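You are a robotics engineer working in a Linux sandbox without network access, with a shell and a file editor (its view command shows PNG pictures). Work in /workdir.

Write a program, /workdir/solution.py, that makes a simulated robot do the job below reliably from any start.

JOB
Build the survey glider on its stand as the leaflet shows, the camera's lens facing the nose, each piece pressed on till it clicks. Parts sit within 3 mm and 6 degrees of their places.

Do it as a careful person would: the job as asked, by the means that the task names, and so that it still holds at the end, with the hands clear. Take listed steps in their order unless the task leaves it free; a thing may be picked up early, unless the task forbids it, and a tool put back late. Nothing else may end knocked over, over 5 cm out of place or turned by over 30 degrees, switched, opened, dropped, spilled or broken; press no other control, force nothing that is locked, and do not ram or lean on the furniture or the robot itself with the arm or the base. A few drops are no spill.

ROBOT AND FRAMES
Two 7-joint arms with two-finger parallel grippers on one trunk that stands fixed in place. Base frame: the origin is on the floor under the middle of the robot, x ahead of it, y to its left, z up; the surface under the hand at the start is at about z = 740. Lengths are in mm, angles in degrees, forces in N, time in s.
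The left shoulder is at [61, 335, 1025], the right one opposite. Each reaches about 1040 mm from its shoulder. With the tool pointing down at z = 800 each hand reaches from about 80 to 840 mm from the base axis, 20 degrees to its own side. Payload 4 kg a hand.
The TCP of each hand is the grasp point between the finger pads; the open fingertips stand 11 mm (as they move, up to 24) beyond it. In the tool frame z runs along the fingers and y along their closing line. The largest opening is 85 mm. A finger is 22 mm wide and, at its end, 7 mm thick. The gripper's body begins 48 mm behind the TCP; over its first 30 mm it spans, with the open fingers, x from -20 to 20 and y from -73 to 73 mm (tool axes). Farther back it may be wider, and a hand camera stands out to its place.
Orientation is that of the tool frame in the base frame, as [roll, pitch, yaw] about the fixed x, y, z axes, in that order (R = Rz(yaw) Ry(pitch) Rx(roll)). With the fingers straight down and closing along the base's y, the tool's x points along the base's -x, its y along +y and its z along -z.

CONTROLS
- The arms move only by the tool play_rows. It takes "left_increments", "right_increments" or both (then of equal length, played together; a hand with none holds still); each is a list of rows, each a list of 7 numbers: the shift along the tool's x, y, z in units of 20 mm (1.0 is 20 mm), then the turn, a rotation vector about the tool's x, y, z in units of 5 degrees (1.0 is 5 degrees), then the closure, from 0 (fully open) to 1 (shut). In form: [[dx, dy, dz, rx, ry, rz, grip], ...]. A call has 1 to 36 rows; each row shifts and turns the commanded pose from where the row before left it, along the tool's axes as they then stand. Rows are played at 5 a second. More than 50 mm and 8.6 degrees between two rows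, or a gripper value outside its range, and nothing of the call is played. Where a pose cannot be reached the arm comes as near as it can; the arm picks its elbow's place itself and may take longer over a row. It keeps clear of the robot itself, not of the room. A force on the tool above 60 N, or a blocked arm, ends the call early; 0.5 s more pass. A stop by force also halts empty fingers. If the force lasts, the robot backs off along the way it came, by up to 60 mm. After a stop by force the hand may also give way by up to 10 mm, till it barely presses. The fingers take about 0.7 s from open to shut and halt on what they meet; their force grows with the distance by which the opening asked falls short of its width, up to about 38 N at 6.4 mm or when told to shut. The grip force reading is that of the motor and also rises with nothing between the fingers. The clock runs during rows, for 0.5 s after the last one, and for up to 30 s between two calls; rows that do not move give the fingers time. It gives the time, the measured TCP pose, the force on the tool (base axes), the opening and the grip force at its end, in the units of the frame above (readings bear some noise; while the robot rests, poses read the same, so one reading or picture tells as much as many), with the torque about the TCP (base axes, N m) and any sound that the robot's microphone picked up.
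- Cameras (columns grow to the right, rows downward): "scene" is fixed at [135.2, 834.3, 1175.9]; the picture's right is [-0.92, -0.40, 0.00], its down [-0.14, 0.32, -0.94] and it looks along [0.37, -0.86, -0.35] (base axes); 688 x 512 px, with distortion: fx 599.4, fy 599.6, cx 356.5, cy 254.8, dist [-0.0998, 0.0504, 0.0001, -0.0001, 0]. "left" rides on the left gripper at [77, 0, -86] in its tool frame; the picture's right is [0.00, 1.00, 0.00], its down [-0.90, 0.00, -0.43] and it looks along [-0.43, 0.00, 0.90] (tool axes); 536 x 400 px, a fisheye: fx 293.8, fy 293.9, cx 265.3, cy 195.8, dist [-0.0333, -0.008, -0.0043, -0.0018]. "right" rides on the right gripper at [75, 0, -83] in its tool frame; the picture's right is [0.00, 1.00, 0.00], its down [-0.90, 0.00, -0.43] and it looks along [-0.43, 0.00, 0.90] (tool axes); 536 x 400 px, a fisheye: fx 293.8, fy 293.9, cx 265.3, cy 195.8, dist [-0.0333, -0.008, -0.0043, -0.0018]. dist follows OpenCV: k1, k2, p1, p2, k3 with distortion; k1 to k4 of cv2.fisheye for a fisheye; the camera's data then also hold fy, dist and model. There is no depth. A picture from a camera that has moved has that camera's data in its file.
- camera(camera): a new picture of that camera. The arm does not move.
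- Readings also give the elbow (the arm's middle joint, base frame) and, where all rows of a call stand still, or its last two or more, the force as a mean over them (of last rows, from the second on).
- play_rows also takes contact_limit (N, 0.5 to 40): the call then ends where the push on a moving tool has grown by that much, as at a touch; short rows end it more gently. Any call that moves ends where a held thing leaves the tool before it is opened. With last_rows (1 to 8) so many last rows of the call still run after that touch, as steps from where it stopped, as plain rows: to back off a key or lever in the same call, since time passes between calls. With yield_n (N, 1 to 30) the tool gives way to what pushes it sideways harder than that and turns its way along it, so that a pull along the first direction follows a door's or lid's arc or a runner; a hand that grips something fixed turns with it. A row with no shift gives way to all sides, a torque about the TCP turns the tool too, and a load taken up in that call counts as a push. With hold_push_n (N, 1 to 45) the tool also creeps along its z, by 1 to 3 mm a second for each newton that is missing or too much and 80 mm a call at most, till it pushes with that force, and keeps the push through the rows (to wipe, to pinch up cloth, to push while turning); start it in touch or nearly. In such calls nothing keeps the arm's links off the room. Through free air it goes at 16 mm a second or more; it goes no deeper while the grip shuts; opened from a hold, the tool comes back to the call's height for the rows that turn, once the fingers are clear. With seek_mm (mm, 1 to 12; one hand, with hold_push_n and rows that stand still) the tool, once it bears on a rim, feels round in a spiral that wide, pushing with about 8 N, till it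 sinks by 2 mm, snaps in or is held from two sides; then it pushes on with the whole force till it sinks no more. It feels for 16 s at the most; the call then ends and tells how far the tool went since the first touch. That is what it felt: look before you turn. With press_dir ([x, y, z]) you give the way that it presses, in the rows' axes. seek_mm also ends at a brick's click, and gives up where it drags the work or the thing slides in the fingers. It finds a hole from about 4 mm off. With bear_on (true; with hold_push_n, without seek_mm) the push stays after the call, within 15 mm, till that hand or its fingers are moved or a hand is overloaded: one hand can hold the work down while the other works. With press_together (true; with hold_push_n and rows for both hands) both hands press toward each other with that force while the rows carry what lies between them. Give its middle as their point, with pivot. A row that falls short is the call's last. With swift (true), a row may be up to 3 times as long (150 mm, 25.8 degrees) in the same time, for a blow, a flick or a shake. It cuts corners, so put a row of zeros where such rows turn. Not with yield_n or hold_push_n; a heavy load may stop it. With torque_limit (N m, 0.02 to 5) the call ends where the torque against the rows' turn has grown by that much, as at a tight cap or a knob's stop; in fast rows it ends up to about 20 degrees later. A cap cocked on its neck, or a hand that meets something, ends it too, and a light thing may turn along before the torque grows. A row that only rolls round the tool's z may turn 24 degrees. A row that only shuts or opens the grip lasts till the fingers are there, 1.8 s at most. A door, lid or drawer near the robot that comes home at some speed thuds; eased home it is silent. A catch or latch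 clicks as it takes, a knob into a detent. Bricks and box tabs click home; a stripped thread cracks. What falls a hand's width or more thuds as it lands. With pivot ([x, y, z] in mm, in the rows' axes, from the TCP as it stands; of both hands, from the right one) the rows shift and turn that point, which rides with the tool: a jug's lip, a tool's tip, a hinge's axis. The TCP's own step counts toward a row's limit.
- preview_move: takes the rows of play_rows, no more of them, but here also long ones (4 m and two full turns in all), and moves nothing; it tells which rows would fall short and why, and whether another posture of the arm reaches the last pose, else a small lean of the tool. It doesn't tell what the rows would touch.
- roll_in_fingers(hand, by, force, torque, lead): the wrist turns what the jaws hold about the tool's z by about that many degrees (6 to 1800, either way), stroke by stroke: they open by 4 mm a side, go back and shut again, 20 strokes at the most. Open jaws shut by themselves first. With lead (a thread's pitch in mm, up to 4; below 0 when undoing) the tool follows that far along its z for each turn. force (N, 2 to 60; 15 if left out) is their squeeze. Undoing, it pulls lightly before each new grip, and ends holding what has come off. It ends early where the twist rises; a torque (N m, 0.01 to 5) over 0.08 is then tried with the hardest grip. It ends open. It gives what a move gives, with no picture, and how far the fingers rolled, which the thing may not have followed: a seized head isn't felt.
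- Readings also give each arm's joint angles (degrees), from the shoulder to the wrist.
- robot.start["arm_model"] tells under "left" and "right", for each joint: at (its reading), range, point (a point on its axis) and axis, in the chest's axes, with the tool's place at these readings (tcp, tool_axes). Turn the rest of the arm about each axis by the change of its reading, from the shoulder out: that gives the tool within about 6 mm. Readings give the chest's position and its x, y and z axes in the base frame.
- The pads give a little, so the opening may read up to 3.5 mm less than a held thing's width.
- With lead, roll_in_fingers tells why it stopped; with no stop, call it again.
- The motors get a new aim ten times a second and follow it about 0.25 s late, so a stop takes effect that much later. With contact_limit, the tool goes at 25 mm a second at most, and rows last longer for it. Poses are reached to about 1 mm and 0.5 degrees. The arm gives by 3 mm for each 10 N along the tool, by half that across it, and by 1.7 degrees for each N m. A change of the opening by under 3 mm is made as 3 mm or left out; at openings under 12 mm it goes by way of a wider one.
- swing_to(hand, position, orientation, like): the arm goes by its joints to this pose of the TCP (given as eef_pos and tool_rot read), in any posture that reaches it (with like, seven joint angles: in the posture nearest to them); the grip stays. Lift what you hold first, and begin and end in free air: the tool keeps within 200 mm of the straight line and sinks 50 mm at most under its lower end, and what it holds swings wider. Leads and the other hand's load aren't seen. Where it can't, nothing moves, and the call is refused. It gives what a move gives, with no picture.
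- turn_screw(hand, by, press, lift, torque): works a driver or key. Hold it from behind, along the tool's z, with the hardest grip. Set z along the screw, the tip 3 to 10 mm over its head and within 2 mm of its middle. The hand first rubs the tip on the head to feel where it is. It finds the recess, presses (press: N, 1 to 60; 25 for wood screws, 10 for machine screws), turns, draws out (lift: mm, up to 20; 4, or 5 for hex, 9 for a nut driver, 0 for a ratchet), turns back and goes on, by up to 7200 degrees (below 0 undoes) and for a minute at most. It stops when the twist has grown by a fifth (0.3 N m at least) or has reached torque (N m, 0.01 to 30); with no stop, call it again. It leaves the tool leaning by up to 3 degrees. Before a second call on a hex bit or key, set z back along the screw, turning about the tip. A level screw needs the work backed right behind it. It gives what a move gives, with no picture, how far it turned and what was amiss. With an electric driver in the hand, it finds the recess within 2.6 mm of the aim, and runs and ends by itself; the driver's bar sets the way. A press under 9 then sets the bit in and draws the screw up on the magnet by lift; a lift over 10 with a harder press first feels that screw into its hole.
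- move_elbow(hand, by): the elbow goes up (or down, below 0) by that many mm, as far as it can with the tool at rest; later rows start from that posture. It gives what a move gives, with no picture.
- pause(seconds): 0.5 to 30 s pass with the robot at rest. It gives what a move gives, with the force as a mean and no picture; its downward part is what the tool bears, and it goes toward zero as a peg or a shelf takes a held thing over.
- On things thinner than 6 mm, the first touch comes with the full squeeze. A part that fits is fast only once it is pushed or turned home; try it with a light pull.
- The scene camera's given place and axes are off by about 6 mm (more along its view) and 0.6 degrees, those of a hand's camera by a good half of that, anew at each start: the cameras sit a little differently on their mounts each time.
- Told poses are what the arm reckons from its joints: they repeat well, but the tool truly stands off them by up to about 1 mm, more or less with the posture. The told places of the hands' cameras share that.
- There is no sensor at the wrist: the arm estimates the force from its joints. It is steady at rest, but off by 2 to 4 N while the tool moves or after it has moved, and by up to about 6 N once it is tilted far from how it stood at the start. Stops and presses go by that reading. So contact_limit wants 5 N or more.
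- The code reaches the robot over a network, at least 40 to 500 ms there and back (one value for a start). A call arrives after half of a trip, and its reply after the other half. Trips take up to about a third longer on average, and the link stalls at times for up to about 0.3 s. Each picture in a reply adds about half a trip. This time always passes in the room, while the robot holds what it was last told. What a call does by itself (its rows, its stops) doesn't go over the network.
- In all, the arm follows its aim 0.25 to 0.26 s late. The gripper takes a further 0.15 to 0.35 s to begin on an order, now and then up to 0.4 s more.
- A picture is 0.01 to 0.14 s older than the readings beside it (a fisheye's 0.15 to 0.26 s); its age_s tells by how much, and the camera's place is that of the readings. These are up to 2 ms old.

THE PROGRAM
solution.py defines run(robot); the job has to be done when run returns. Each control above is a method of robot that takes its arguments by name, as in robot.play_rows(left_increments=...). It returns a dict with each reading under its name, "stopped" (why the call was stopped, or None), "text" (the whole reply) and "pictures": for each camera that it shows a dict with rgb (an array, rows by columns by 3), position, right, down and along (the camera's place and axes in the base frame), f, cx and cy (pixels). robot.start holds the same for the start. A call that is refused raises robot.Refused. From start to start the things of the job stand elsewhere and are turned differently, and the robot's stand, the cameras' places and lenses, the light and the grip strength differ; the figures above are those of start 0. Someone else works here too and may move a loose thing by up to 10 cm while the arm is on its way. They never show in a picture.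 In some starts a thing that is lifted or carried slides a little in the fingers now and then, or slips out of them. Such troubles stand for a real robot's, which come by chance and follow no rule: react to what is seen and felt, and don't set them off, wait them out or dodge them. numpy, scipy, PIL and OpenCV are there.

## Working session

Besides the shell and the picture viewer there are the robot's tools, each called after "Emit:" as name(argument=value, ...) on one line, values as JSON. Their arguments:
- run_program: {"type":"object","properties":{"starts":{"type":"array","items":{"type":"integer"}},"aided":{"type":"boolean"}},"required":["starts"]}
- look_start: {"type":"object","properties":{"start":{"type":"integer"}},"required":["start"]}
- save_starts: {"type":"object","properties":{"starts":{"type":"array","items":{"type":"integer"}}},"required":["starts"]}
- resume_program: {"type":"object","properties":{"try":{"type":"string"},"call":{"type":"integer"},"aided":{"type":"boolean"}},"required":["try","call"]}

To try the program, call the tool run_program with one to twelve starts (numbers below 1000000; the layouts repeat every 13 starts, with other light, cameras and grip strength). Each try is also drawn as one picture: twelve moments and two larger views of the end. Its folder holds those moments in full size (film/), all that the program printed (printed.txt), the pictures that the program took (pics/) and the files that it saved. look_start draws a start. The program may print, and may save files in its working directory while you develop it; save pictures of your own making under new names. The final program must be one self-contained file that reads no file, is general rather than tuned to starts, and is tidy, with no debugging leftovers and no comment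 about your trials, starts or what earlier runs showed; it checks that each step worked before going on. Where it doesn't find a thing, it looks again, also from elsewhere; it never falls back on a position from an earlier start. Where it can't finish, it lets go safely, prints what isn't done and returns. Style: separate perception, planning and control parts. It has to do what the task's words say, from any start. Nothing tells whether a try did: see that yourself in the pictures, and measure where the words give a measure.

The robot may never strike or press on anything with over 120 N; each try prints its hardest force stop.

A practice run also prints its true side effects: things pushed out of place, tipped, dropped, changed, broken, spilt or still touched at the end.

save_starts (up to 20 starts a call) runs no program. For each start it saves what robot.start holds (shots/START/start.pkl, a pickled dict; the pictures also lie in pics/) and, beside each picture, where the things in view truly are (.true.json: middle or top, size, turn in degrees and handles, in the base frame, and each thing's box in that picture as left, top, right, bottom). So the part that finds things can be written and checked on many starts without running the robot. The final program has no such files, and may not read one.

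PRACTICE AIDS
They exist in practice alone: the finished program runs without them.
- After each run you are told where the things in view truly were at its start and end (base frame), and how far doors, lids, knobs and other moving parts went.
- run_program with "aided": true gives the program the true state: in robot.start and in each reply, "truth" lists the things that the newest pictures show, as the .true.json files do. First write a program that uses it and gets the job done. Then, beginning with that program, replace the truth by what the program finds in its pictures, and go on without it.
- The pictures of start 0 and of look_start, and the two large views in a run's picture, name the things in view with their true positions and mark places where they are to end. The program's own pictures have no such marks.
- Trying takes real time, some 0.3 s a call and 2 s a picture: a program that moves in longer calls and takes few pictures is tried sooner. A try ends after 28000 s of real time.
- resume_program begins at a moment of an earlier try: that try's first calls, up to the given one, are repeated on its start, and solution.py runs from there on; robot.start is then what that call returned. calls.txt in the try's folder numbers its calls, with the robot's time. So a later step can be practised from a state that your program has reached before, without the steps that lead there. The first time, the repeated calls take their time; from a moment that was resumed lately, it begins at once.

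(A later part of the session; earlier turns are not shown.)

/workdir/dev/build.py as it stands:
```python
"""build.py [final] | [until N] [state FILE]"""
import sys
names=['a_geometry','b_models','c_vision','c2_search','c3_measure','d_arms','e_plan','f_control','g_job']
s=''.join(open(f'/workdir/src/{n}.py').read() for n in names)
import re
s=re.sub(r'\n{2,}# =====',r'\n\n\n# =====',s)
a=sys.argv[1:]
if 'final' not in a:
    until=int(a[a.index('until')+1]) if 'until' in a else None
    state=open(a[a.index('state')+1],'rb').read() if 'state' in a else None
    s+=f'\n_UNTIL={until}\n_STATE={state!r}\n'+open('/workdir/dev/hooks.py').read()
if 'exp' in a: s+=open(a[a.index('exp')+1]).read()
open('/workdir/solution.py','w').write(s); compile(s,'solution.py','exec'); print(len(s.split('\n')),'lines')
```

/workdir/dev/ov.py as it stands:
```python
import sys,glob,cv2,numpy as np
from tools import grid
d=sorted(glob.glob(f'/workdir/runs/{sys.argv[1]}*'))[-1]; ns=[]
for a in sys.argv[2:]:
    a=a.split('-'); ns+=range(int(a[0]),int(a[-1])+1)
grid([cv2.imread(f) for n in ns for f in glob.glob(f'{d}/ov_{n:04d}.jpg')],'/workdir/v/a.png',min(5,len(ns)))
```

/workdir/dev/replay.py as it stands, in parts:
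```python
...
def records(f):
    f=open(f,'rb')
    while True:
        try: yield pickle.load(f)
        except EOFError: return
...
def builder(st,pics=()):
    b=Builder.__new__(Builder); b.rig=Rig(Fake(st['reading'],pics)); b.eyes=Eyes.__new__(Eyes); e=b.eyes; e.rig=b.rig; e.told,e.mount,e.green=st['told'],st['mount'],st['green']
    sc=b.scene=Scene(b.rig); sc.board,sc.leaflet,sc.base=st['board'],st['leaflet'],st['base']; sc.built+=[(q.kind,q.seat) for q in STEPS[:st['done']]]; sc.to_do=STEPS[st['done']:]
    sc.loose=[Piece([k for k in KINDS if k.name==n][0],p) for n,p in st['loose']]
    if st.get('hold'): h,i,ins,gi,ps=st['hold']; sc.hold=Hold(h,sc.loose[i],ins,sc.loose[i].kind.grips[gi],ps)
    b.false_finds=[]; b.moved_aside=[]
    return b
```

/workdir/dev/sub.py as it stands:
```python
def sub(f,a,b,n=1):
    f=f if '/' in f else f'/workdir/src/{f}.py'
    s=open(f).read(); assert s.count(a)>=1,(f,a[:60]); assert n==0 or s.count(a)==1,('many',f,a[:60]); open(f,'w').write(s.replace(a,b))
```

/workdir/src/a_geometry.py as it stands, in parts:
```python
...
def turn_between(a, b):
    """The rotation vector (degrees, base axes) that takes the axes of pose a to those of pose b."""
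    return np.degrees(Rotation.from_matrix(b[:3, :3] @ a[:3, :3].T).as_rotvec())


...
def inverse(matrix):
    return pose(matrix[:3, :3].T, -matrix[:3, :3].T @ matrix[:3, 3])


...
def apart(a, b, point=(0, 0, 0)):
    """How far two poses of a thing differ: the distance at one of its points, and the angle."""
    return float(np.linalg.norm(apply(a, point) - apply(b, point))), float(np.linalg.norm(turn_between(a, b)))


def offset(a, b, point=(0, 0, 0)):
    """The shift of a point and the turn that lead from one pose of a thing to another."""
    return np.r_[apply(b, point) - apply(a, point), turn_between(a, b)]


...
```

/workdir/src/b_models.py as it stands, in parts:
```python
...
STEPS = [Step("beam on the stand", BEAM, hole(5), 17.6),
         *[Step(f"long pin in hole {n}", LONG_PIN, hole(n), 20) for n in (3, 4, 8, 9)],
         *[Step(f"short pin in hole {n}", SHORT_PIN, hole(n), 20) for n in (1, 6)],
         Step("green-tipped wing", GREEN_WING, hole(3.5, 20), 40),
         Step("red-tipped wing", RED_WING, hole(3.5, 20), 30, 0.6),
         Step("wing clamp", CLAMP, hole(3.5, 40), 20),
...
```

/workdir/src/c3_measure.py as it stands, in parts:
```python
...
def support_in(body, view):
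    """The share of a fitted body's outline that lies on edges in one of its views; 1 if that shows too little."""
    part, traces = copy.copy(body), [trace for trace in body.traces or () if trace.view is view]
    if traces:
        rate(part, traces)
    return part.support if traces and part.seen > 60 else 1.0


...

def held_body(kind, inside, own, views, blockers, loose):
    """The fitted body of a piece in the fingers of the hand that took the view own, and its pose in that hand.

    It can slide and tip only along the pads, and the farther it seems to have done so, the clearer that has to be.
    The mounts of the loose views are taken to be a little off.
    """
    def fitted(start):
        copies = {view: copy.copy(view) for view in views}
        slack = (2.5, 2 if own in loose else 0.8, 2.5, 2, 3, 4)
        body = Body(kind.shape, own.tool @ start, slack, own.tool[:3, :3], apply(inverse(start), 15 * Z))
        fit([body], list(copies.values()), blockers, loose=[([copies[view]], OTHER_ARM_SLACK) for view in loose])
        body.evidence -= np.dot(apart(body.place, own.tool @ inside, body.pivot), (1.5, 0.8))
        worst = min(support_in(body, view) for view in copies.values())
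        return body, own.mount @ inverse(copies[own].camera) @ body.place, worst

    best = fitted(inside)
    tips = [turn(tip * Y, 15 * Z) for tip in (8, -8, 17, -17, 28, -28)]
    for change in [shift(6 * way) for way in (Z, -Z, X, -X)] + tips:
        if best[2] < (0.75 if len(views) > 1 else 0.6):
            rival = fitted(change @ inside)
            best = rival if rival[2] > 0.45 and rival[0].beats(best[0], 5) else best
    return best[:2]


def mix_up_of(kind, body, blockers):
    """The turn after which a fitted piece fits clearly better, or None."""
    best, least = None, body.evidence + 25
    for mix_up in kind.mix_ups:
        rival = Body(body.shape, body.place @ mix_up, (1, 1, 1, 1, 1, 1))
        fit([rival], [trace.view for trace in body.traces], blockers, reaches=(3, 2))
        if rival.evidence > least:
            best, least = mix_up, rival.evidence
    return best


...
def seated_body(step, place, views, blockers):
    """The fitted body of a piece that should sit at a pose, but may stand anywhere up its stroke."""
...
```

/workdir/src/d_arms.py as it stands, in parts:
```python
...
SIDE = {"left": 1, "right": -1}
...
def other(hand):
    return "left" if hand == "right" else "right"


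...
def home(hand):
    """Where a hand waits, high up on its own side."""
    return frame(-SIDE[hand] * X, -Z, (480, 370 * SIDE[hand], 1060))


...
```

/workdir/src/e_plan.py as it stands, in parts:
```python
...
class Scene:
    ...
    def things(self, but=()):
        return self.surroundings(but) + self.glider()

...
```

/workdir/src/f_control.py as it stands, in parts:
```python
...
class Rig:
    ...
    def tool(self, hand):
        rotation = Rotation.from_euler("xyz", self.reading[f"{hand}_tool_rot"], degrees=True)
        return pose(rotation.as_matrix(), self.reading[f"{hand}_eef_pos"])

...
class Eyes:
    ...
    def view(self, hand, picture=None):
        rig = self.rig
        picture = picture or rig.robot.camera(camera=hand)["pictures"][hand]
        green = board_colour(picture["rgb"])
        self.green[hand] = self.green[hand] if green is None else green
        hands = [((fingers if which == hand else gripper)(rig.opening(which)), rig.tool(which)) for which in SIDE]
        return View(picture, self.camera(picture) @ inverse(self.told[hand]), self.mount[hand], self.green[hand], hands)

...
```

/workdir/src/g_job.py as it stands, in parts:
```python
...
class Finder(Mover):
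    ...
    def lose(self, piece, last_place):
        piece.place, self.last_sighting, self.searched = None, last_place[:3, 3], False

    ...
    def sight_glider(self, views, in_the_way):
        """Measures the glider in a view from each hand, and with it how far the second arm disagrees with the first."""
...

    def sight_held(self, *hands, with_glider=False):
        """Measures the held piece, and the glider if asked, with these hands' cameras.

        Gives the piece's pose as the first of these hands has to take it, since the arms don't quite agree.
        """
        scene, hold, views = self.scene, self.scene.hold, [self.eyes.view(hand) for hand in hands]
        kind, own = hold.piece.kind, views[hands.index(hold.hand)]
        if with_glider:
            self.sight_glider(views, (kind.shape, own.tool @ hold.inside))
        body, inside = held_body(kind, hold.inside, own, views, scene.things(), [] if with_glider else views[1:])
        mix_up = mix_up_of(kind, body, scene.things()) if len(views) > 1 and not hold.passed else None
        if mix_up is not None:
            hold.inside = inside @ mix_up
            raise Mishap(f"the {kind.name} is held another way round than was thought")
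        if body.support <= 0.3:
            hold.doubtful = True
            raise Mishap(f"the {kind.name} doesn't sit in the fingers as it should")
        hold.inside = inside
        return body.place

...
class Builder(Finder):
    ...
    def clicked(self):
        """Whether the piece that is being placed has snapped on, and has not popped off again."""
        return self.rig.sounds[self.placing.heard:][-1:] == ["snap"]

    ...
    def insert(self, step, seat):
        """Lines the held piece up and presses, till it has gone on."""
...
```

```bash
cd /workdir; cut -c1-220 runs/028_start0/log.txt
```

```text
 494.0 == short pin in hole 1 cpu 1 mem 91
 494.0    state 5 call 335
 494.0  search ['short pin']
 500.9    swing left True
 513.9    move left [460.7, 0.4, 1008.4] off [2.1 0.2] dj 9 [14.0, 38.0, -49.0, 72.0, 28.0, 82.0, 30.0]  []
 513.9   not found short pin  
 521.3   not found short pin  
 528.7   not found short pin  
 546.8   not found short pin  
 577.4   not found short pin  
 600.7   found short pin [424.1, 9.0, 783.4] [ 0.    0.59 -0.81]
 600.7  take right short pin [406.9, -145.4, 755.7] (0, -4.5, 5)X lean0 c2.4 open28 
 606.6   track#1 short pin 0.86/0.86 d[0.1, 1.2, -0.7] a1
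 608.4   track#3 short pin 0.86/0.87 d[0.0, 0.0, -0.2] a1
 612.7   closed right 11.8 for 11.8
 614.4   held#4 r [0.88] n1 [-1.4, 0.1, -0.2] [-0.1, 0.0, -0.6] 
 614.4  hand_over [450.7, -119.7, 865.6] (0, 0, 24)Y lean0 c0.2
 620.4    elbow {'hand': 'right', 'by': 46.304207730689086} [-34.5, 54.4, -30.6, 114.9, -52.4, 44.3, -30.6] 
 625.9   held#6 lr [0.79, 1.0] n1 [0.5, -0.1, -0.9] [-0.1, -0.0, -0.8] 
 630.4   closed left 11.8 for 11.8
 633.5   held#8 lr [0.56, 0.87] n11 [0.8, -0.0, 0.4] [0.1, -1.7, 0.2] 
 633.5  seat left [427.1, 39.7, 838.3]
 642.5   watch right [510.1, -50.9, 878.0] eye [200.0, -116.0, 94.0] setbacks 0
 642.5   held#10 lr [0.47, 0.45] n11 [0.0, -0.1, -0.5] [0.3, 0.9, 0.1]  G0.79 d[0.3, 0.3, -0.1] @[80.5, 0.6, 78.8] tilt179.3 yaw89.6
 644.8   held#12 lr [0.4, 0.46] n11 [0.1, -0.0, -0.0] [-0.3, 0.4, -0.0]  G0.77 d[-0.2, -0.3, -0.2] @[80.4, 0.0, 68.7] tilt179.5 yaw89.7
 651.0    PRESS 35.0 3 moved [  0.2  -0.7 -27.6] F [0.9, -0.7, 2.9] w 11.8 ['the left tool went since the first touch: [0.0, 0.1, -15.3]', 'heard: snap'] it sank and bears again, or is held from two sides
 654.9   seated#14 0.54 0.78 [-0.0, -0.1, 4.4] [-0.1, 0.0, -0.0]
 654.9 == short pin in hole 6 cpu 68 mem 766
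 654.9    state 6 call 410
 654.9  take left short pin [424.1, 9.0, 783.4] (0, -4.5, 5)X lean20 c4.2 open28 
 662.2   not found short pin  
 662.2   track#15 short pin 0.25/0.25 d[0.3, 0.6, 0.0] a1 | short pin 0.50/0.50 d[0.1, 0.1, -0.1] a0 | short pin 0.50/0.50 d[0.1, 0.1, -0.1] a0 | short pin 0.35/0.35 d[0.1, 4.2, 0.2] a1
 662.2   EXC take Mishap('the short pin is no longer where it was seen')
 666.6  search ['short pin']
 677.2   not found short pin  
 683.7   not found short pin  
 691.0   not found short pin  
 705.2   not found short pin  
 731.8   not found short pin  
 755.2   not found short pin  
 787.2   not found short pin  
 821.2   not found short pin  
 845.7   not found short pin  
 870.6   not found short pin  
 905.6   not found short pin  
 941.4   not found short pin  
 976.4   not found short pin  
1006.3   not found short pin  
1037.5   not found short pin  
1061.4   not found short pin  
1095.4   not found short pin  
1095.4   found short pin [418.3, -9.8, 750.0] [0.09 0.08 0.99]
1095.4  take right short pin [418.3, -9.8, 750.0] (0, 0, 24)Y lean0 c0.2 open28 
1130.9   track#16 short pin 0.66/0.66 d[1.4, 11.9, 0.1] a19
1134.6   track#18 short pin 0.57/0.40 d[-0.7, 0.1, -1.2] a3
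1136.8    elbow {'hand': 'right', 'by': 41.326126029628995} [12.0, 53.4, -33.1, 78.7, 7.0, 64.6, 48.6] 
1138.4   track#20 short pin 0.56/0.62 d[-3.9, -0.4, -8.4] a8
1143.9   closed right 11.8 for 11.8
1145.6   held#21 r [0.56] n11 [-2.4, 0.0, -1.3] [0.3, -1.8, 0.3] 
1145.6  seat right [527.3, 40.2, 798.5]
1156.9   watch left [467.8, 181.8, 900.1] eye [0.0, 232.0, 94.0] setbacks 0
1156.9   held#23 rl [0.46, 0.48] n11 [2.1, 0.2, 0.2] [-0.1, -17.4, -0.3]  G0.66 d[2.2, 0.5, 1.0] @[-10.9, 1.1, 39.2] tilt17.5 yaw-89.9
1160.7   held#25 rl [1.0, 0.29] n11 [0.4, -0.2, 2.0] [-0.3, -2.6, -0.8]  G0.64 d[0.4, 0.0, 0.2] @[-20.3, 0.4, 27.3] tilt2.4 yaw-89.4
1166.7    PRESS 35.0 3 moved [-4.5 -2.7 -9.9] F [0.8, 0.8, 2.4] w 0.0 ['the right tool went since the first touch: [-6.9, -3.4, -7.5]'] the held thing left the tool
1166.7   EXC seat Slip('the piece has slipped out of the fingers')
1183.6   watch left [470.0, 117.5, 870.1] eye [1.0, 167.0, 68.0] setbacks 0
1183.6   seated#27 0.41 0.62 [0.1, -1.6, 4.9] [0.2, 1.1, 0.0]
1193.5   EXC close_on Mishap('the fingers did not get hold of the short pin')
1210.1   watch left [469.2, 116.8, 870.1] eye [-0.0, 167.0, 67.0] setbacks 1
1210.1   seated#29 0.41 0.63 [0.2, -1.5, 4.9] [-0.1, 1.2, -0.0]
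1219.7   EXC close_on Mishap('the fingers did not get hold of the short pin')
1236.3   watch left [469.3, 117.5, 869.2] eye [0.0, 167.0, 67.0] setbacks 2
1236.3   seated#31 0.4 0.62 [0.0, -1.7, 4.7] [-0.0, 0.9, 0.0]
1245.8   EXC close_on Mishap('the fingers did not get hold of the short pin')
1262.3   watch left [468.1, 117.4, 869.5] eye [-1.0, 167.0, 67.0] setbacks 3
1262.3   seated#33 0.42 0.62 [0.0, -1.5, 4.3] [-0.1, 0.9, -0.0]
1271.9   EXC close_on Mishap('the fingers did not get hold of the short pin')
1288.4   watch left [469.4, 117.6, 868.8] eye [0.0, 167.0, 66.0] setbacks 4
1288.4   seated#35 0.43 0.64 [0.1, -1.5, 4.0] [-0.0, 0.8, 0.0]
1298.2   EXC close_on Mishap('the fingers did not get hold of the short pin')
1314.8   watch left [469.4, 117.4, 868.9] eye [-0.0, 167.0, 66.0] setbacks 5
1314.8   seated#37 0.4 0.63 [-0.0, -1.3, 3.9] [-0.1, 1.0, -0.0]
1324.3   EXC close_on Mishap('the fingers did not get hold of the short pin')
1340.9   watch left [469.7, 117.2, 869.5] eye [-0.0, 167.0, 67.0] setbacks 6
1340.9   seated#39 0.42 0.63 [0.1, -1.6, 4.5] [0.1, 1.0, 0.0]
1350.5   EXC close_on Mishap('the fingers did not get hold of the short pin')
1358.6    move right [480.0, -370.0, 1060.0] off [2.2 0.4] dj 29 [-27.0, 18.0, -30.0, 85.0, 9.0, 79.0, 86.0]  []
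1367.2   watch left [469.6, 117.1, 869.8] eye [0.0, 167.0, 67.0] setbacks 7
1367.2   seated#41 0.41 0.63 [0.2, -1.6, 4.7] [-0.1, 0.7, 0.0]
1376.8   EXC close_on Mishap('the fingers did not get hold of the short pin')
1376.8   EXC carry_out GiveUp('dev: too many mishaps')
1385.0 end cpu 569
```

```bash
cd /workdir; python3 dev/ov.py 028_start0 9-31
```

```text
(no output)
```

View /workdir/v/a.png

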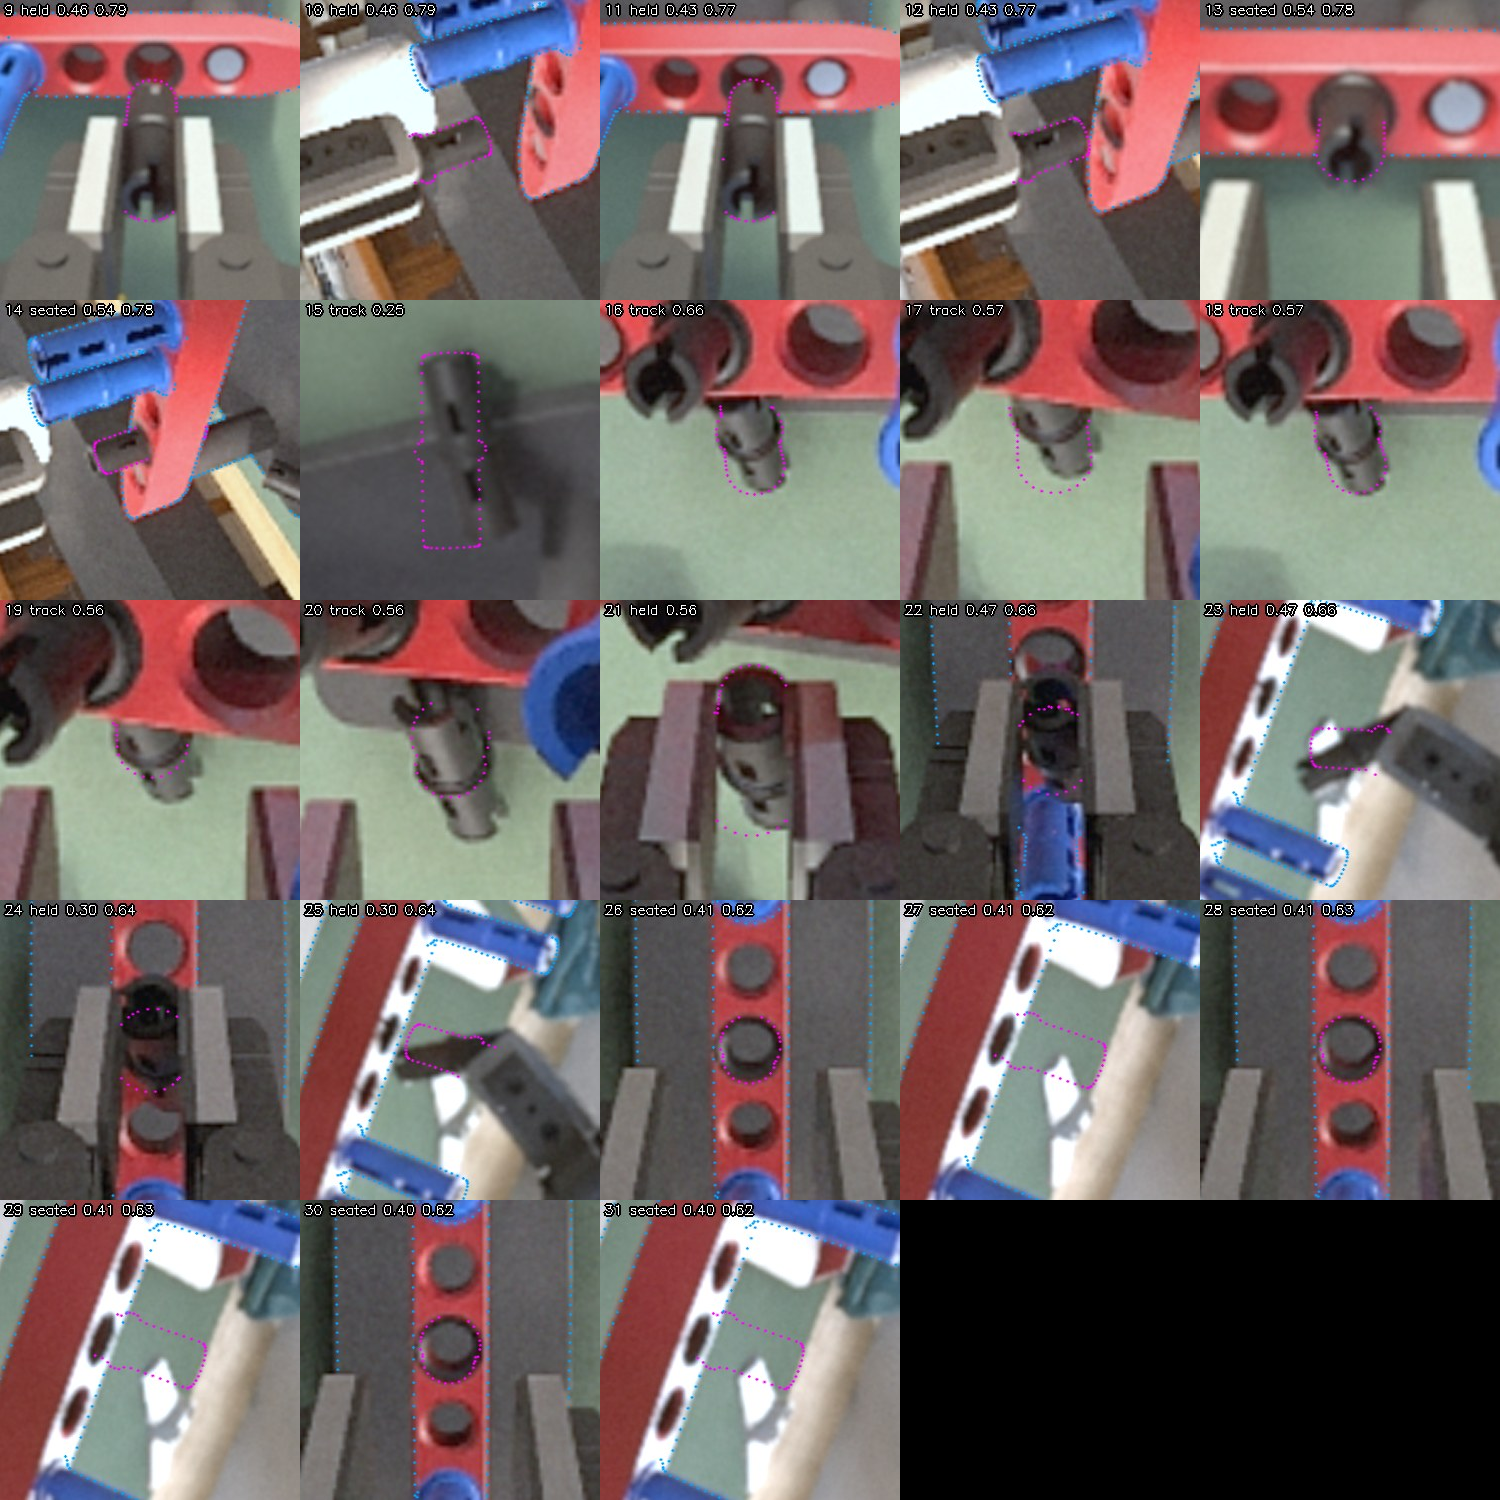

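```bash
cd /workdir/dev; cat > seat1.py <<'E'
from replay import *
import sys,collections
D=collections.defaultdict(list)
for d in sorted(sum([glob.glob(f'/workdir/runs/{p}*') for p in sys.argv[1:]],[])):
    if not os.path.exists(d+'/sights.pkl'): continue
    for name,n,a,k,st,pics in records(d+'/sights.pkl'):
        if name!='sight_seated' or len(pics)<2: continue
        st=pickle.loads(st); b=builder(st,pics); sc=b.scene; step,seat,hand=STEPS[a[0]],a[1],a[2]
        views=[b.eyes.view(hand),b.eyes.view(other(hand))]
        try: b.sight_glider(views,(step.kind.shape,sc.base@seat))
        except Mishap: continue
        body=seated_body(step,sc.base@seat,views,sc.things())
        s=[support_in(body,v) for v in views]; e=offset(seat,inverse(sc.base)@body.place)
        D[step.kind.name].append((round(min(s),2),int(np.argmin(s)),round(body.support,2),round(e[2],1),os.path.basename(d)[1:],n))
for k,v in D.items():
    v.sort(); print(k,len(v),v[:10 if 'short' in k else 4],v[len(v)//2][0],'min all',sorted(x[2] for x in v)[:3])
E
time timeout 570 python3 seat1.py 020 021 023 024 028
```

```text
beam 74 [(0.5, 1, 0.61, np.float64(9.1), '23_start4', 99), (0.5, 1, 0.61, np.float64(9.3), '23_start4', 73), (0.5, 1, 0.62, np.float64(9.1), '23_start4', 111), (0.5, 1, 0.62, np.float64(9.2), '23_start4', 87)] 0.56 min all [0.6, 0.61, 0.61]
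long pin 98 [(0.56, 0, 0.77, np.float64(-1.5), '20_start35', 25), (0.58, 0, 0.79, np.float64(-1.3), '24_start45', 37), (0.64, 1, 0.73, np.float64(-1.3), '24_start47', 19), (0.64, 1, 0.77, np.float64(-1.2), '20_start14', 29)] 0.8 min all [0.69, 0.71, 0.73]
short pin 52 [(0.15, 1, 0.4, np.float64(3.9), '28_start0', 36), (0.15, 1, 0.41, np.float64(4.9), '28_start0', 26), (0.16, 1, 0.4, np.float64(4.7), '28_start0', 30), (0.16, 1, 0.42, np.float64(4.5), '28_start0', 38), (0.17, 1, 0.41, np.float64(4.7), '28_start0', 40), (0.17, 1, 0.41, np.float64(4.9), '28_start0', 28), (0.17, 1, 0.42, np.float64(4.3), '28_start0', 32), (0.17, 1, 0.43, np.float64(4.0), '28_start0', 34), (0.36, 1, 0.5, np.float64(-0.6), '24_start43', 89), (0.45, 0, 0.55, np.float64(-1.2), '20_start30', 113)] 0.65 min all [0.4, 0.4, 0.41]
green-tipped wing 20 [(0.56, 1, 0.7, np.float64(-0.3), '21_start23', 115), (0.58, 1, 0.67, np.float64(0.1), '20_start31', 114), (0.61, 1, 0.72, np.float64(0.2), '24_start44', 120), (0.62, 1, 0.68, np.float64(0.1), '20_start29', 121)] 0.68 min all [0.67, 0.68, 0.7]
red-tipped wing 20 [(0.5, 1, 0.68, np.float64(1.0), '24_start43', 137), (0.53, 1, 0.64, np.float64(1.2), '20_start26', 128), (0.6, 1, 0.7, np.float64(0.4), '20_start30', 137), (0.66, 1, 0.73, np.float64(0.1), '20_start37', 125)] 0.7 min all [0.64, 0.68, 0.7]
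wing clamp 20 [(0.3, 1, 0.59, np.float64(-0.3), '20_start33', 153), (0.37, 1, 0.65, np.float64(-0.5), '23_start3', 182), (0.4, 0, 0.53, np.float64(-1.0), '24_start45', 142), (0.44, 1, 0.7, np.float64(-0.6), '20_start31', 141)] 0.55 min all [0.53, 0.59, 0.63]
tailplane 19 [(0.32, 1, 0.68, np.float64(0.1), '21_start19', 151), (0.48, 1, 0.8, np.float64(-0.4), '24_start47', 137), (0.52, 1, 0.74, np.float64(-0.9), '21_start38', 159), (0.56, 1, 0.83, np.float64(-0.6), '20_start34', 138)] 0.65 min all [0.68, 0.71, 0.74]
fin 19 [(0.5, 0, 0.76, np.float64(-0.9), '20_start30', 175), (0.53, 0, 0.78, np.float64(-2.3), '24_start44', 168), (0.54, 0, 0.73, np.float64(-0.5), '20_start31', 169), (0.55, 0, 0.66, np.float64(-0.3), '20_start26', 162)] 0.62 min all [0.66, 0.68, 0.7]
canopy 18 [(0.41, 1, 0.59, np.float64(-1.0), '21_start38', 187), (0.53, 1, 0.59, np.float64(-1.6), '20_start37', 175), (0.57, 1, 0.66, np.float64(-1.1), '24_start46', 171), (0.58, 1, 0.66, np.float64(-1.3), '24_start43', 189)] 0.67 min all [0.59, 0.59, 0.65]
camera pod 18 [(0.56, 1, 0.71, np.float64(-0.1), '21_start19', 195), (0.57, 0, 0.59, np.float64(0.5), '21_start23', 195), (0.57, 0, 0.72, np.float64(0.8), '20_start26', 188), (0.71, 0, 0.74, np.float64(0.9), '24_start45', 196)] 0.85 min all [0.59, 0.71, 0.72]
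real	1m1.544s
user	1m0.753s
sys	0m0.660s
```

```bash
cd /workdir; python3 - <<'E'
import sys; sys.path.insert(0,'dev')
from sub import sub
sub('g_job','''        return inverse(scene.base) @ body.place if body.support > 0.4 else None
''','''        there = body.support > 0.4 and min(support_in(body, view) for view in views) > 0.23
        return inverse(scene.base) @ body.place if there else None
''')
sub('g_job','''        """Takes the empty hands home. To start afresh, a held piece is taken there too, and then put down."""
''','''        """Takes the empty hands home.

        To start afresh, a held piece is taken there too and then put down, and one that was let go without a click
        is looked for anew.
        """
''')
sub('g_job','''            scene.hold.doubtful = True
        for hand in sorted(SIDE, key=self.holds):
''','''            scene.hold.doubtful = True
        elif self.placing and start_afresh and not self.clicked():
            self.lose(self.placing.hold.piece, self.rig.tool(self.placing.hold.hand))
            self.placing = None
        for hand in sorted(SIDE, key=self.holds):
''')
E
cd dev; cat > held2.py <<'E'
from replay import *
import sol, sys,collections,inspect
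src=open('/workdir/src/c3_measure.py').read(); src=src[src.index('def held_body'):src.index('def mix_up_of')]
exec(src.replace('def held_body','def held_body2').replace('(8, -8, 17, -17, 28, -28)','(8, -8, 17, -17, 28, -28, 42, -42, 58, -58)'),sol.__dict__)
N=0
for d in sorted(sum([glob.glob(f'/workdir/runs/{p}*') for p in sys.argv[1:]],[])):
    if not os.path.exists(d+'/sights.pkl'): continue
    for name,n,a,k,st,pics in records(d+'/sights.pkl'):
        if name!='sight_held': continue
        st=pickle.loads(st); kn=st['loose'][st['hold'][1]][0]
        if kn not in('short pin','canopy','camera pod'): continue
        b=builder(st,pics); sc=b.scene; hold=sc.hold; kind=hold.piece.kind
        views=[b.eyes.view(h) for h in a]; own=views[list(a).index(hold.hand)]; wg=k.get('with_glider')
        try:
            if wg: b.sight_glider(views,(kind.shape,own.tool@hold.inside))
        except Mishap: continue
        R=[f(kind,hold.inside,own,views,sc.things(),[] if wg else views[1:]) for f in (held_body,sol.held_body2)]; N+=1
        if apart(R[0][1],R[1][1])[1]>1 or '028' in d:
            print(os.path.basename(d),n,kn,a,wg,[(round(x.support,2),round(x.evidence),round(x.seen),turn_between(hold.inside,i).round().tolist(),round(apart(hold.inside,i)[1])) for x,i in R],flush=True)
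print(N)
E
time timeout 570 python3 held2.py 028 021 024
```

```text
028_start0 4 short pin ['right'] None [(0.88, 40, 82, [-0.0, 0.0, -1.0], 1), (0.88, 40, 82, [-0.0, 0.0, -1.0], 1)]
028_start0 5 short pin ['left', 'right'] None [(0.77, 53, 132, [-0.0, -0.0, -1.0], 1), (0.77, 53, 132, [-0.0, -0.0, -1.0], 1)]
028_start0 7 short pin ['left', 'right'] None [(0.69, 55, 167, [0.0, -2.0, 0.0], 2), (0.69, 55, 167, [0.0, -2.0, 0.0], 2)]
028_start0 9 short pin ['left', 'right'] True [(0.46, 17, 164, [0.0, 1.0, 0.0], 1), (0.46, 17, 164, [0.0, 1.0, 0.0], 1)]
028_start0 11 short pin ['left', 'right'] True [(0.43, 12, 160, [-0.0, 0.0, -0.0], 0), (0.43, 12, 160, [-0.0, 0.0, -0.0], 0)]
028_start0 21 short pin ['right'] None [(0.56, 8, 64, [0.0, -2.0, 0.0], 2), (0.56, 8, 64, [0.0, -2.0, 0.0], 2)]
028_start0 22 short pin ['right', 'left'] True [(0.47, -1, 133, [-0.0, -17.0, -0.0], 17), (0.47, -1, 133, [-0.0, -17.0, -0.0], 17)]
028_start0 24 short pin ['right', 'left'] True [(0.3, -11, 127, [-0.0, -3.0, -1.0], 3), (0.3, -11, 127, [-0.0, -3.0, -1.0], 3)]
213
real	2m27.240s
user	2m27.170s
sys	0m0.142s
```

```bash
cd /workdir; python3 dev/build.py final && python3 dev/lint.py; python3 dev/build.py; free -m; ps aux --sort=-%mem | head -5 | cut -c1-150
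```

```text
2523 lines
unused def run
unused def __post_init__
undefined set()
2693 lines
               total        used        free      shared  buff/cache   available
Mem:            3984         377        3081          13         771        3607
Swap:              0           0           0
USER       PID %CPU %MEM    VSZ   RSS TTY      STAT START   TIME COMMAND
root         1  0.4  0.3  67380 14752 ?        S<Ll Dec26   3:20 /process_api --firecracker-init --addr 0.0.0.0:2024 --max-ws-buffer-size 32768 --bloc
agent    22616  0.0  0.1   7112  4236 ?        R    02:02   0:00 ps aux --sort=-%mem
agent      445  0.0  0.0   6028  3492 ?        Ss   Dec26   0:00 bash /dev/fd/3
```

Emit:
run_program(starts=[48,49,50,51,52,53])

```text
start 48: the program ran to its end; ended at 1280 s after 443 calls; force stops 0; side effects: gl pin6 on the floor; picture: runs/029_start48/film.png
truly, at the start (base frame, mm): glider stand middle [458.0, -10.0, 783.0], turned -90.0 degrees; fuselage beam middle [440.0, 82.0, 759.0], turned -90.0 degrees; long jumbo pin middle [331.0, 51.0, 756.0], turned 64.0 degrees; long jumbo pin middle [409.0, -238.0, 756.0], turned -54.0 degrees; long jumbo pin middle [361.0, -354.0, 756.0], turned -159.0 degrees; long jumbo pin middle [421.0, -278.0, 756.0], turned 7.0 degrees; short jumbo pin middle [442.0, -373.0, 756.0], turned -13.0 degrees; short jumbo pin middle [308.0, -382.0, 756.0], turned -60.0 degrees; green-tipped wing middle [581.0, 318.0, 762.0], turned -138.0 degrees; red-tipped wing middle [552.0, -294.0, 762.0], turned -93.0 degrees; wing clamp middle [424.0, 239.0, 759.0], turned -174.0 degrees; tailplane middle [478.0, -209.0, 759.0], turned -93.0 degrees; tail fin middle [390.0, 332.0, 756.0], turned 173.0 degrees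; canopy middle [334.0, 266.0, 760.0], turned -72.0 degrees; camera pod middle [355.0, 182.0, 764.0], turned 26.0 degrees; glider board middle [450.0, -10.0, 750.0], turned -90.0 degrees
truly, at the end (base frame, mm): glider stand middle [458.0, -10.0, 783.0], turned -90.0 degrees; fuselage beam middle [448.0, -10.0, 809.0], turned -90.0 degrees; long jumbo pin middle [538.0, -10.0, 828.0], turned -10.0 degrees; long jumbo pin middle [438.0, -10.0, 828.0], turned 100.0 degrees; long jumbo pin middle [418.0, -10.0, 828.0], turned -8.0 degrees; long jumbo pin middle [518.0, -10.0, 828.0], turned -101.0 degrees; short jumbo pin middle [378.0, -10.0, 818.0], turned -102.0 degrees; green-tipped wing middle [582.0, 318.0, 762.0], turned -137.0 degrees; red-tipped wing middle [552.0, -294.0, 762.0], turned -93.0 degrees; wing clamp middle [424.0, 239.0, 759.0], turned -174.0 degrees; tailplane middle [478.0, -209.0, 759.0], turned -93.0 degrees; tail fin middle [390.0, 332.0, 756.0], turned 173.0 degrees; canopy middle [334.0, 266.0, 760.0], turned -72.0 degrees; camera pod middle [355.0, 182.0, 764.0], turned 26.0 degrees; teal t-shirt middle [643.0, -511.0, 772.0], its own corners (two of the hem, then the upper outer ends) [[564.0, -515.0, 741.0], [636.0, -507.0, 741.0], [692.0, -609.0, 741.0], [588.0, -434.0, 741.0]], the middle of its top edge [727.0, -533.0, 745.0], 21% lying open; duster middle [631.0, 514.0, 758.0], its own corners [[725.0, 566.0, 745.0], [722.0, 479.0, 750.0], [540.0, 507.0, 741.0], [593.0, 600.0, 741.0]], 25% lying open
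beam on the stand: done
long pin in hole 3: the long pin is no longer where it was seen
long pin in hole 3: the piece has slipped out of the fingers
long pin in hole 3: done
long pin in hole 4: done
long pin in hole 8: done
long pin in hole 9: done
short pin in hole 1: the fingers did not get hold of the short pin
short pin in hole 1: done
short pin in hole 6: the fingers did not get hold of the short pin
short pin in hole 6: the short pin is no longer where it was seen
Stopping: the short pin is nowhere to be seen.
Not done: short pin in hole 6, green-tipped wing, red-tipped wing, wing clamp, tailplane, fin, canopy, camera pod.

start 49: the program ran to its end; ended at 966 s after 613 calls; force stops 0; side effects: none; picture: runs/029_start49/film.png
truly, at the start (base frame, mm): glider stand middle [408.0, -60.0, 783.0], turned -90.0 degrees; fuselage beam middle [334.0, 71.0, 759.0], turned -111.0 degrees; long jumbo pin middle [263.0, -68.0, 756.0], turned -27.0 degrees; long jumbo pin middle [410.0, -381.0, 756.0], turned 30.0 degrees; long jumbo pin middle [336.0, -438.0, 756.0], turned 177.0 degrees; long jumbo pin middle [299.0, -458.0, 753.0], turned -44.0 degrees; short jumbo pin middle [324.0, -341.0, 756.0], turned -16.0 degrees; short jumbo pin middle [351.0, -253.0, 756.0], turned 70.0 degrees; green-tipped wing middle [493.0, 196.0, 762.0], turned -88.0 degrees; red-tipped wing middle [498.0, -260.0, 762.0], turned -92.0 degrees; wing clamp middle [307.0, 264.0, 759.0], turned -85.0 degrees; tailplane middle [420.0, -265.0, 759.0], turned -87.0 degrees; tail fin middle [365.0, 319.0, 756.0], turned -172.0 degrees; canopy middle [424.0, 301.0, 760.0], turned -33.0 degrees; camera pod middle [390.0, 160.0, 764.0], turned 88.0 degrees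; glider board middle [400.0, -60.0, 750.0], turned -90.0 degrees
truly, at the end (base frame, mm): glider stand middle [408.0, -60.0, 783.0], turned -90.0 degrees; fuselage beam middle [398.0, -60.0, 809.0], turned -90.0 degrees; long jumbo pin middle [368.0, -60.0, 828.0], turned 101.0 degrees; long jumbo pin middle [388.0, -60.0, 828.0], turned 102.0 degrees; long jumbo pin middle [468.0, -60.0, 828.0], turned -165.0 degrees; long jumbo pin middle [488.0, -60.0, 828.0], turned 61.0 degrees; green-tipped wing middle [379.0, 30.0, 832.0], turned -90.0 degrees; red-tipped wing middle [380.0, -151.0, 832.0], turned -90.0 degrees; wing clamp middle [378.0, -60.0, 848.0], turned -89.0 degrees; tailplane middle [481.0, -60.0, 828.0], turned -90.0 degrees; tail fin middle [484.0, -60.0, 873.0], turned -91.0 degrees; canopy middle [328.0, -61.0, 833.0], turned 90.0 degrees; camera pod middle [424.0, -60.0, 834.0], turned -90.0 degrees; teal t-shirt middle [593.0, -560.0, 772.0], its own corners (two of the hem, then the upper outer ends) [[514.0, -565.0, 741.0], [586.0, -556.0, 741.0], [643.0, -659.0, 741.0], [538.0, -484.0, 741.0]], the middle of its top edge [677.0, -583.0, 745.0], 21% lying open; glider leaflet middle [683.0, -75.0, 873.0], turned -94.0 degrees; glider board middle [400.0, -60.0, 750.0], turned -90.0 degrees
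beam on the stand: done
long pin in hole 3: done
long pin in hole 4: done
long pin in hole 8: done
long pin in hole 9: done
short pin in hole 1: done
short pin in hole 6: done
green-tipped wing: done
red-tipped wing: done
wing clamp: done
tailplane: done
fin: done
canopy: done
camera pod: done
The glider is built.

start 50: the program ran to its end; ended at 1110 s after 615 calls; force stops 0; side effects: none; picture: runs/029_start50/film.png
truly, at the start (base frame, mm): glider stand middle [458.0, -60.0, 783.0], turned -90.0 degrees; fuselage beam middle [440.0, 32.0, 759.0], turned -90.0 degrees; long jumbo pin middle [314.0, -161.0, 756.0], turned 77.0 degrees; long jumbo pin middle [491.0, -245.0, 756.0], turned 60.0 degrees; long jumbo pin middle [407.0, -237.0, 756.0], turned -58.0 degrees; long jumbo pin middle [335.0, -423.0, 756.0], turned -59.0 degrees; short jumbo pin middle [445.0, -216.0, 756.0], turned 14.0 degrees; short jumbo pin middle [364.0, -274.0, 756.0], turned 12.0 degrees; green-tipped wing middle [524.0, 163.0, 762.0], turned -93.0 degrees; red-tipped wing middle [548.0, -260.0, 762.0], turned -92.0 degrees; wing clamp middle [343.0, 128.0, 759.0], turned 120.0 degrees; tailplane middle [425.0, -381.0, 759.0], turned -45.0 degrees; tail fin middle [346.0, 312.0, 756.0], turned -164.0 degrees; canopy middle [458.0, 300.0, 760.0], turned 71.0 degrees; camera pod middle [422.0, 224.0, 764.0], turned 48.0 degrees; glider board middle [450.0, -60.0, 750.0], turned -90.0 degrees
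truly, at the end (base frame, mm): glider stand middle [459.0, -59.0, 783.0], turned -90.0 degrees; fuselage beam middle [448.0, -59.0, 809.0], turned -90.0 degrees; long jumbo pin middle [439.0, -59.0, 829.0], turned 56.0 degrees; long jumbo pin middle [539.0, -59.0, 829.0], turned -166.0 degrees; long jumbo pin middle [419.0, -59.0, 829.0], turned -77.0 degrees; long jumbo pin middle [519.0, -59.0, 829.0], turned 169.0 degrees; green-tipped wing middle [432.0, 31.0, 832.0], turned -92.0 degrees; red-tipped wing middle [428.0, -150.0, 832.0], turned -91.0 degrees; wing clamp middle [429.0, -59.0, 848.0], turned -89.0 degrees; tailplane middle [531.0, -59.0, 828.0], turned -90.0 degrees; tail fin middle [534.0, -59.0, 873.0], turned -90.0 degrees; canopy middle [379.0, -59.0, 833.0], turned -92.0 degrees; camera pod middle [475.0, -59.0, 834.0], turned -91.0 degrees; duster middle [631.0, 464.0, 758.0], its own corners [[725.0, 516.0, 745.0], [722.0, 429.0, 750.0], [539.0, 458.0, 741.0], [592.0, 550.0, 741.0]], 25% lying open; teal t-shirt middle [643.0, -560.0, 772.0], its own corners (two of the hem, then the upper outer ends) [[564.0, -565.0, 741.0], [636.0, -556.0, 741.0], [693.0, -659.0, 741.0], [588.0, -484.0, 741.0]], the middle of its top edge [727.0, -583.0, 745.0], 21% lying open; glider leaflet middle [742.0, -176.0, 873.0], turned -97.0 degrees
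beam on the stand: done
long pin in hole 3: done
long pin in hole 4: the long pin is no longer where it was seen
long pin in hole 4: done
long pin in hole 8: done
long pin in hole 9: done
short pin in hole 1: done
short pin in hole 6: done
green-tipped wing: done
red-tipped wing: done
wing clamp: done
tailplane: done
fin: done
canopy: done
camera pod: done
The glider is built.

start 51: the program ran to its end; ended at 913 s after 606 calls; force stops 0; side effects: none; picture: runs/029_start51/film.png
truly, at the start (base frame, mm): glider stand middle [458.0, 40.0, 783.0], turned -90.0 degrees; fuselage beam middle [381.0, 144.0, 759.0], turned -85.0 degrees; long jumbo pin middle [306.0, -39.0, 755.0], turned -112.0 degrees; long jumbo pin middle [362.0, -343.0, 756.0], turned -96.0 degrees; long jumbo pin middle [414.0, -192.0, 756.0], turned 104.0 degrees; long jumbo pin middle [363.0, -170.0, 756.0], turned 4.0 degrees; short jumbo pin middle [399.0, -302.0, 756.0], turned -69.0 degrees; short jumbo pin middle [373.0, -211.0, 756.0], turned 61.0 degrees; green-tipped wing middle [543.0, 296.0, 762.0], turned -88.0 degrees; red-tipped wing middle [553.0, -144.0, 762.0], turned 87.0 degrees; wing clamp middle [334.0, 236.0, 759.0], turned 137.0 degrees; tailplane middle [470.0, -165.0, 759.0], turned -87.0 degrees; tail fin middle [458.0, 340.0, 756.0], turned -150.0 degrees; canopy middle [385.0, 350.0, 760.0], turned 3.0 degrees; camera pod middle [351.0, 296.0, 764.0], turned -14.0 degrees; glider leaflet middle [728.0, 96.0, 873.0], turned -94.0 degrees
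truly, at the end (base frame, mm): glider stand middle [458.0, 40.0, 783.0], turned -90.0 degrees; fuselage beam middle [448.0, 40.0, 809.0], turned -90.0 degrees; long jumbo pin middle [418.0, 40.0, 828.0], turned -101.0 degrees; long jumbo pin middle [438.0, 40.0, 828.0], turned -100.0 degrees; long jumbo pin middle [518.0, 40.0, 829.0], turned -165.0 degrees; long jumbo pin middle [538.0, 40.0, 829.0], turned -77.0 degrees; green-tipped wing middle [430.0, 130.0, 832.0], turned -91.0 degrees; red-tipped wing middle [429.0, -51.0, 832.0], turned -90.0 degrees; wing clamp middle [428.0, 40.0, 848.0], turned -90.0 degrees; tailplane middle [531.0, 40.0, 828.0], turned -90.0 degrees; tail fin middle [534.0, 40.0, 873.0], turned -91.0 degrees; canopy middle [378.0, 40.0, 833.0], turned -91.0 degrees; camera pod middle [474.0, 40.0, 834.0], turned -90.0 degrees; teal t-shirt middle [643.0, -461.0, 772.0], its own corners (two of the hem, then the upper outer ends) [[564.0, -465.0, 741.0], [636.0, -457.0, 741.0], [692.0, -559.0, 741.0], [588.0, -384.0, 741.0]], the middle of its top edge [727.0, -483.0, 745.0], 21% lying open; duster middle [631.0, 564.0, 758.0], its own corners [[725.0, 616.0, 745.0], [722.0, 529.0, 750.0], [540.0, 557.0, 741.0], [593.0, 650.0, 741.0]], 25% lying open; glider leaflet middle [728.0, 96.0, 873.0], turned -94.0 degrees
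beam on the stand: done
long pin in hole 3: done
long pin in hole 4: done
long pin in hole 8: done
long pin in hole 9: done
short pin in hole 1: done
short pin in hole 6: done
green-tipped wing: done
red-tipped wing: done
wing clamp: done
tailplane: done
fin: done
canopy: done
camera pod: done
The glider is built.

start 52: the program ran to its end; ended at 1047 s after 608 calls; force stops 0; side effects: none; picture: runs/029_start52/film.png
truly, at the start (base frame, mm): glider stand middle [508.0, 40.0, 783.0], turned -90.0 degrees; fuselage beam middle [490.0, 132.0, 759.0], turned -90.0 degrees; long jumbo pin middle [388.0, -65.0, 756.0], turned 111.0 degrees; long jumbo pin middle [404.0, -333.0, 756.0], turned 160.0 degrees; long jumbo pin middle [451.0, -174.0, 756.0], turned -54.0 degrees; long jumbo pin middle [354.0, -324.0, 755.0], turned 128.0 degrees; short jumbo pin middle [514.0, -150.0, 756.0], turned 44.0 degrees; short jumbo pin middle [422.0, -133.0, 756.0], turned -54.0 degrees; green-tipped wing middle [641.0, 349.0, 762.0], turned -167.0 degrees; red-tipped wing middle [598.0, -160.0, 762.0], turned -92.0 degrees; wing clamp middle [427.0, 317.0, 759.0], turned -159.0 degrees; tailplane middle [488.0, -276.0, 759.0], turned 54.0 degrees; tail fin middle [487.0, 317.0, 756.0], turned 61.0 degrees; canopy middle [549.0, 250.0, 760.0], turned -163.0 degrees; camera pod middle [468.0, 214.0, 764.0], turned 140.0 degrees; glider board middle [500.0, 40.0, 750.0], turned -90.0 degrees
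truly, at the end (base frame, mm): glider stand middle [508.0, 40.0, 783.0], turned -90.0 degrees; fuselage beam middle [498.0, 40.0, 809.0], turned -90.0 degrees; long jumbo pin middle [488.0, 40.0, 829.0], turned -78.0 degrees; long jumbo pin middle [468.0, 40.0, 828.0], turned -97.0 degrees; green-tipped wing middle [479.0, 130.0, 832.0], turned -90.0 degrees; red-tipped wing middle [479.0, -51.0, 832.0], turned -90.0 degrees; wing clamp middle [478.0, 40.0, 848.0], turned -88.0 degrees; tailplane middle [580.0, 40.0, 828.0], turned -90.0 degrees; tail fin middle [583.0, 40.0, 873.0], turned -90.0 degrees; canopy middle [428.0, 40.0, 833.0], turned -87.0 degrees; camera pod middle [524.0, 40.0, 834.0], turned -88.0 degrees; teal t-shirt middle [693.0, -460.0, 772.0], its own corners (two of the hem, then the upper outer ends) [[614.0, -465.0, 741.0], [686.0, -456.0, 741.0], [743.0, -559.0, 741.0], [638.0, -384.0, 741.0]], the middle of its top edge [777.0, -483.0, 745.0], 21% lying open; duster middle [681.0, 564.0, 758.0], its own corners [[774.0, 616.0, 745.0], [772.0, 529.0, 750.0], [589.0, 558.0, 741.0], [642.0, 650.0, 741.0]], 25% lying open
beam on the stand: done
long pin in hole 3: done
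long pin in hole 4: done
long pin in hole 8: done
long pin in hole 9: done
short pin in hole 1: done
short pin in hole 6: the piece has slipped out of the fingers
short pin in hole 6: done
green-tipped wing: done
red-tipped wing: done
wing clamp: done
tailplane: done
fin: done
canopy: done
camera pod: done
The glider is built.

start 53: the program ran to its end; ended at 1022 s after 639 calls; force stops 0; side effects: none; picture: runs/029_start53/film.png
truly, at the start (base frame, mm): glider stand middle [508.0, -10.0, 783.0], turned -90.0 degrees; fuselage beam middle [444.0, 93.0, 759.0], turned -98.0 degrees; long jumbo pin middle [355.0, 11.0, 755.0], turned -120.0 degrees; long jumbo pin middle [465.0, -175.0, 756.0], turned -10.0 degrees; long jumbo pin middle [435.0, -299.0, 756.0], turned 72.0 degrees; long jumbo pin middle [422.0, -242.0, 756.0], turned -24.0 degrees; short jumbo pin middle [454.0, -232.0, 756.0], turned 43.0 degrees; short jumbo pin middle [431.0, -355.0, 756.0], turned -64.0 degrees; green-tipped wing middle [612.0, 319.0, 762.0], turned -88.0 degrees; red-tipped wing middle [598.0, -210.0, 762.0], turned -92.0 degrees; wing clamp middle [459.0, 336.0, 759.0], turned 150.0 degrees; tailplane middle [521.0, -244.0, 759.0], turned -84.0 degrees; tail fin middle [516.0, 335.0, 756.0], turned 99.0 degrees; canopy middle [429.0, 164.0, 760.0], turned 152.0 degrees; camera pod middle [493.0, 236.0, 764.0], turned -20.0 degrees; glider board middle [500.0, -10.0, 750.0], turned -90.0 degrees
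truly, at the end (base frame, mm): glider stand middle [508.0, -10.0, 783.0], turned -90.0 degrees; fuselage beam middle [498.0, -10.0, 809.0], turned -90.0 degrees; long jumbo pin middle [468.0, -10.0, 829.0], turned 12.0 degrees; long jumbo pin middle [488.0, -10.0, 829.0], turned 101.0 degrees; long jumbo pin middle [568.0, -10.0, 829.0], turned 172.0 degrees; long jumbo pin middle [588.0, -10.0, 829.0], turned -101.0 degrees; green-tipped wing middle [480.0, 81.0, 832.0], turned -90.0 degrees; red-tipped wing middle [479.0, -101.0, 832.0], turned -90.0 degrees; wing clamp middle [478.0, -10.0, 848.0], turned -90.0 degrees; tailplane middle [581.0, -10.0, 828.0], turned -90.0 degrees; tail fin middle [584.0, -10.0, 873.0], turned -91.0 degrees; canopy middle [428.0, -10.0, 833.0], turned -89.0 degrees; camera pod middle [524.0, -10.0, 834.0], turned -89.0 degrees; teal t-shirt middle [693.0, -510.0, 772.0], its own corners (two of the hem, then the upper outer ends) [[614.0, -515.0, 741.0], [686.0, -506.0, 741.0], [743.0, -609.0, 741.0], [638.0, -434.0, 741.0]], the middle of its top edge [777.0, -533.0, 745.0], 21% lying open; duster middle [681.0, 514.0, 758.0], its own corners [[775.0, 566.0, 745.0], [772.0, 479.0, 750.0], [589.0, 508.0, 741.0], [642.0, 600.0, 741.0]], 25% lying open
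beam on the stand: done
long pin in hole 3: done
long pin in hole 4: done
long pin in hole 8: done
long pin in hole 9: done
short pin in hole 1: done
short pin in hole 6: done
green-tipped wing: done
red-tipped wing: done
wing clamp: done
tailplane: done
fin: done
canopy: done
camera pod: done
The glider is built.
```

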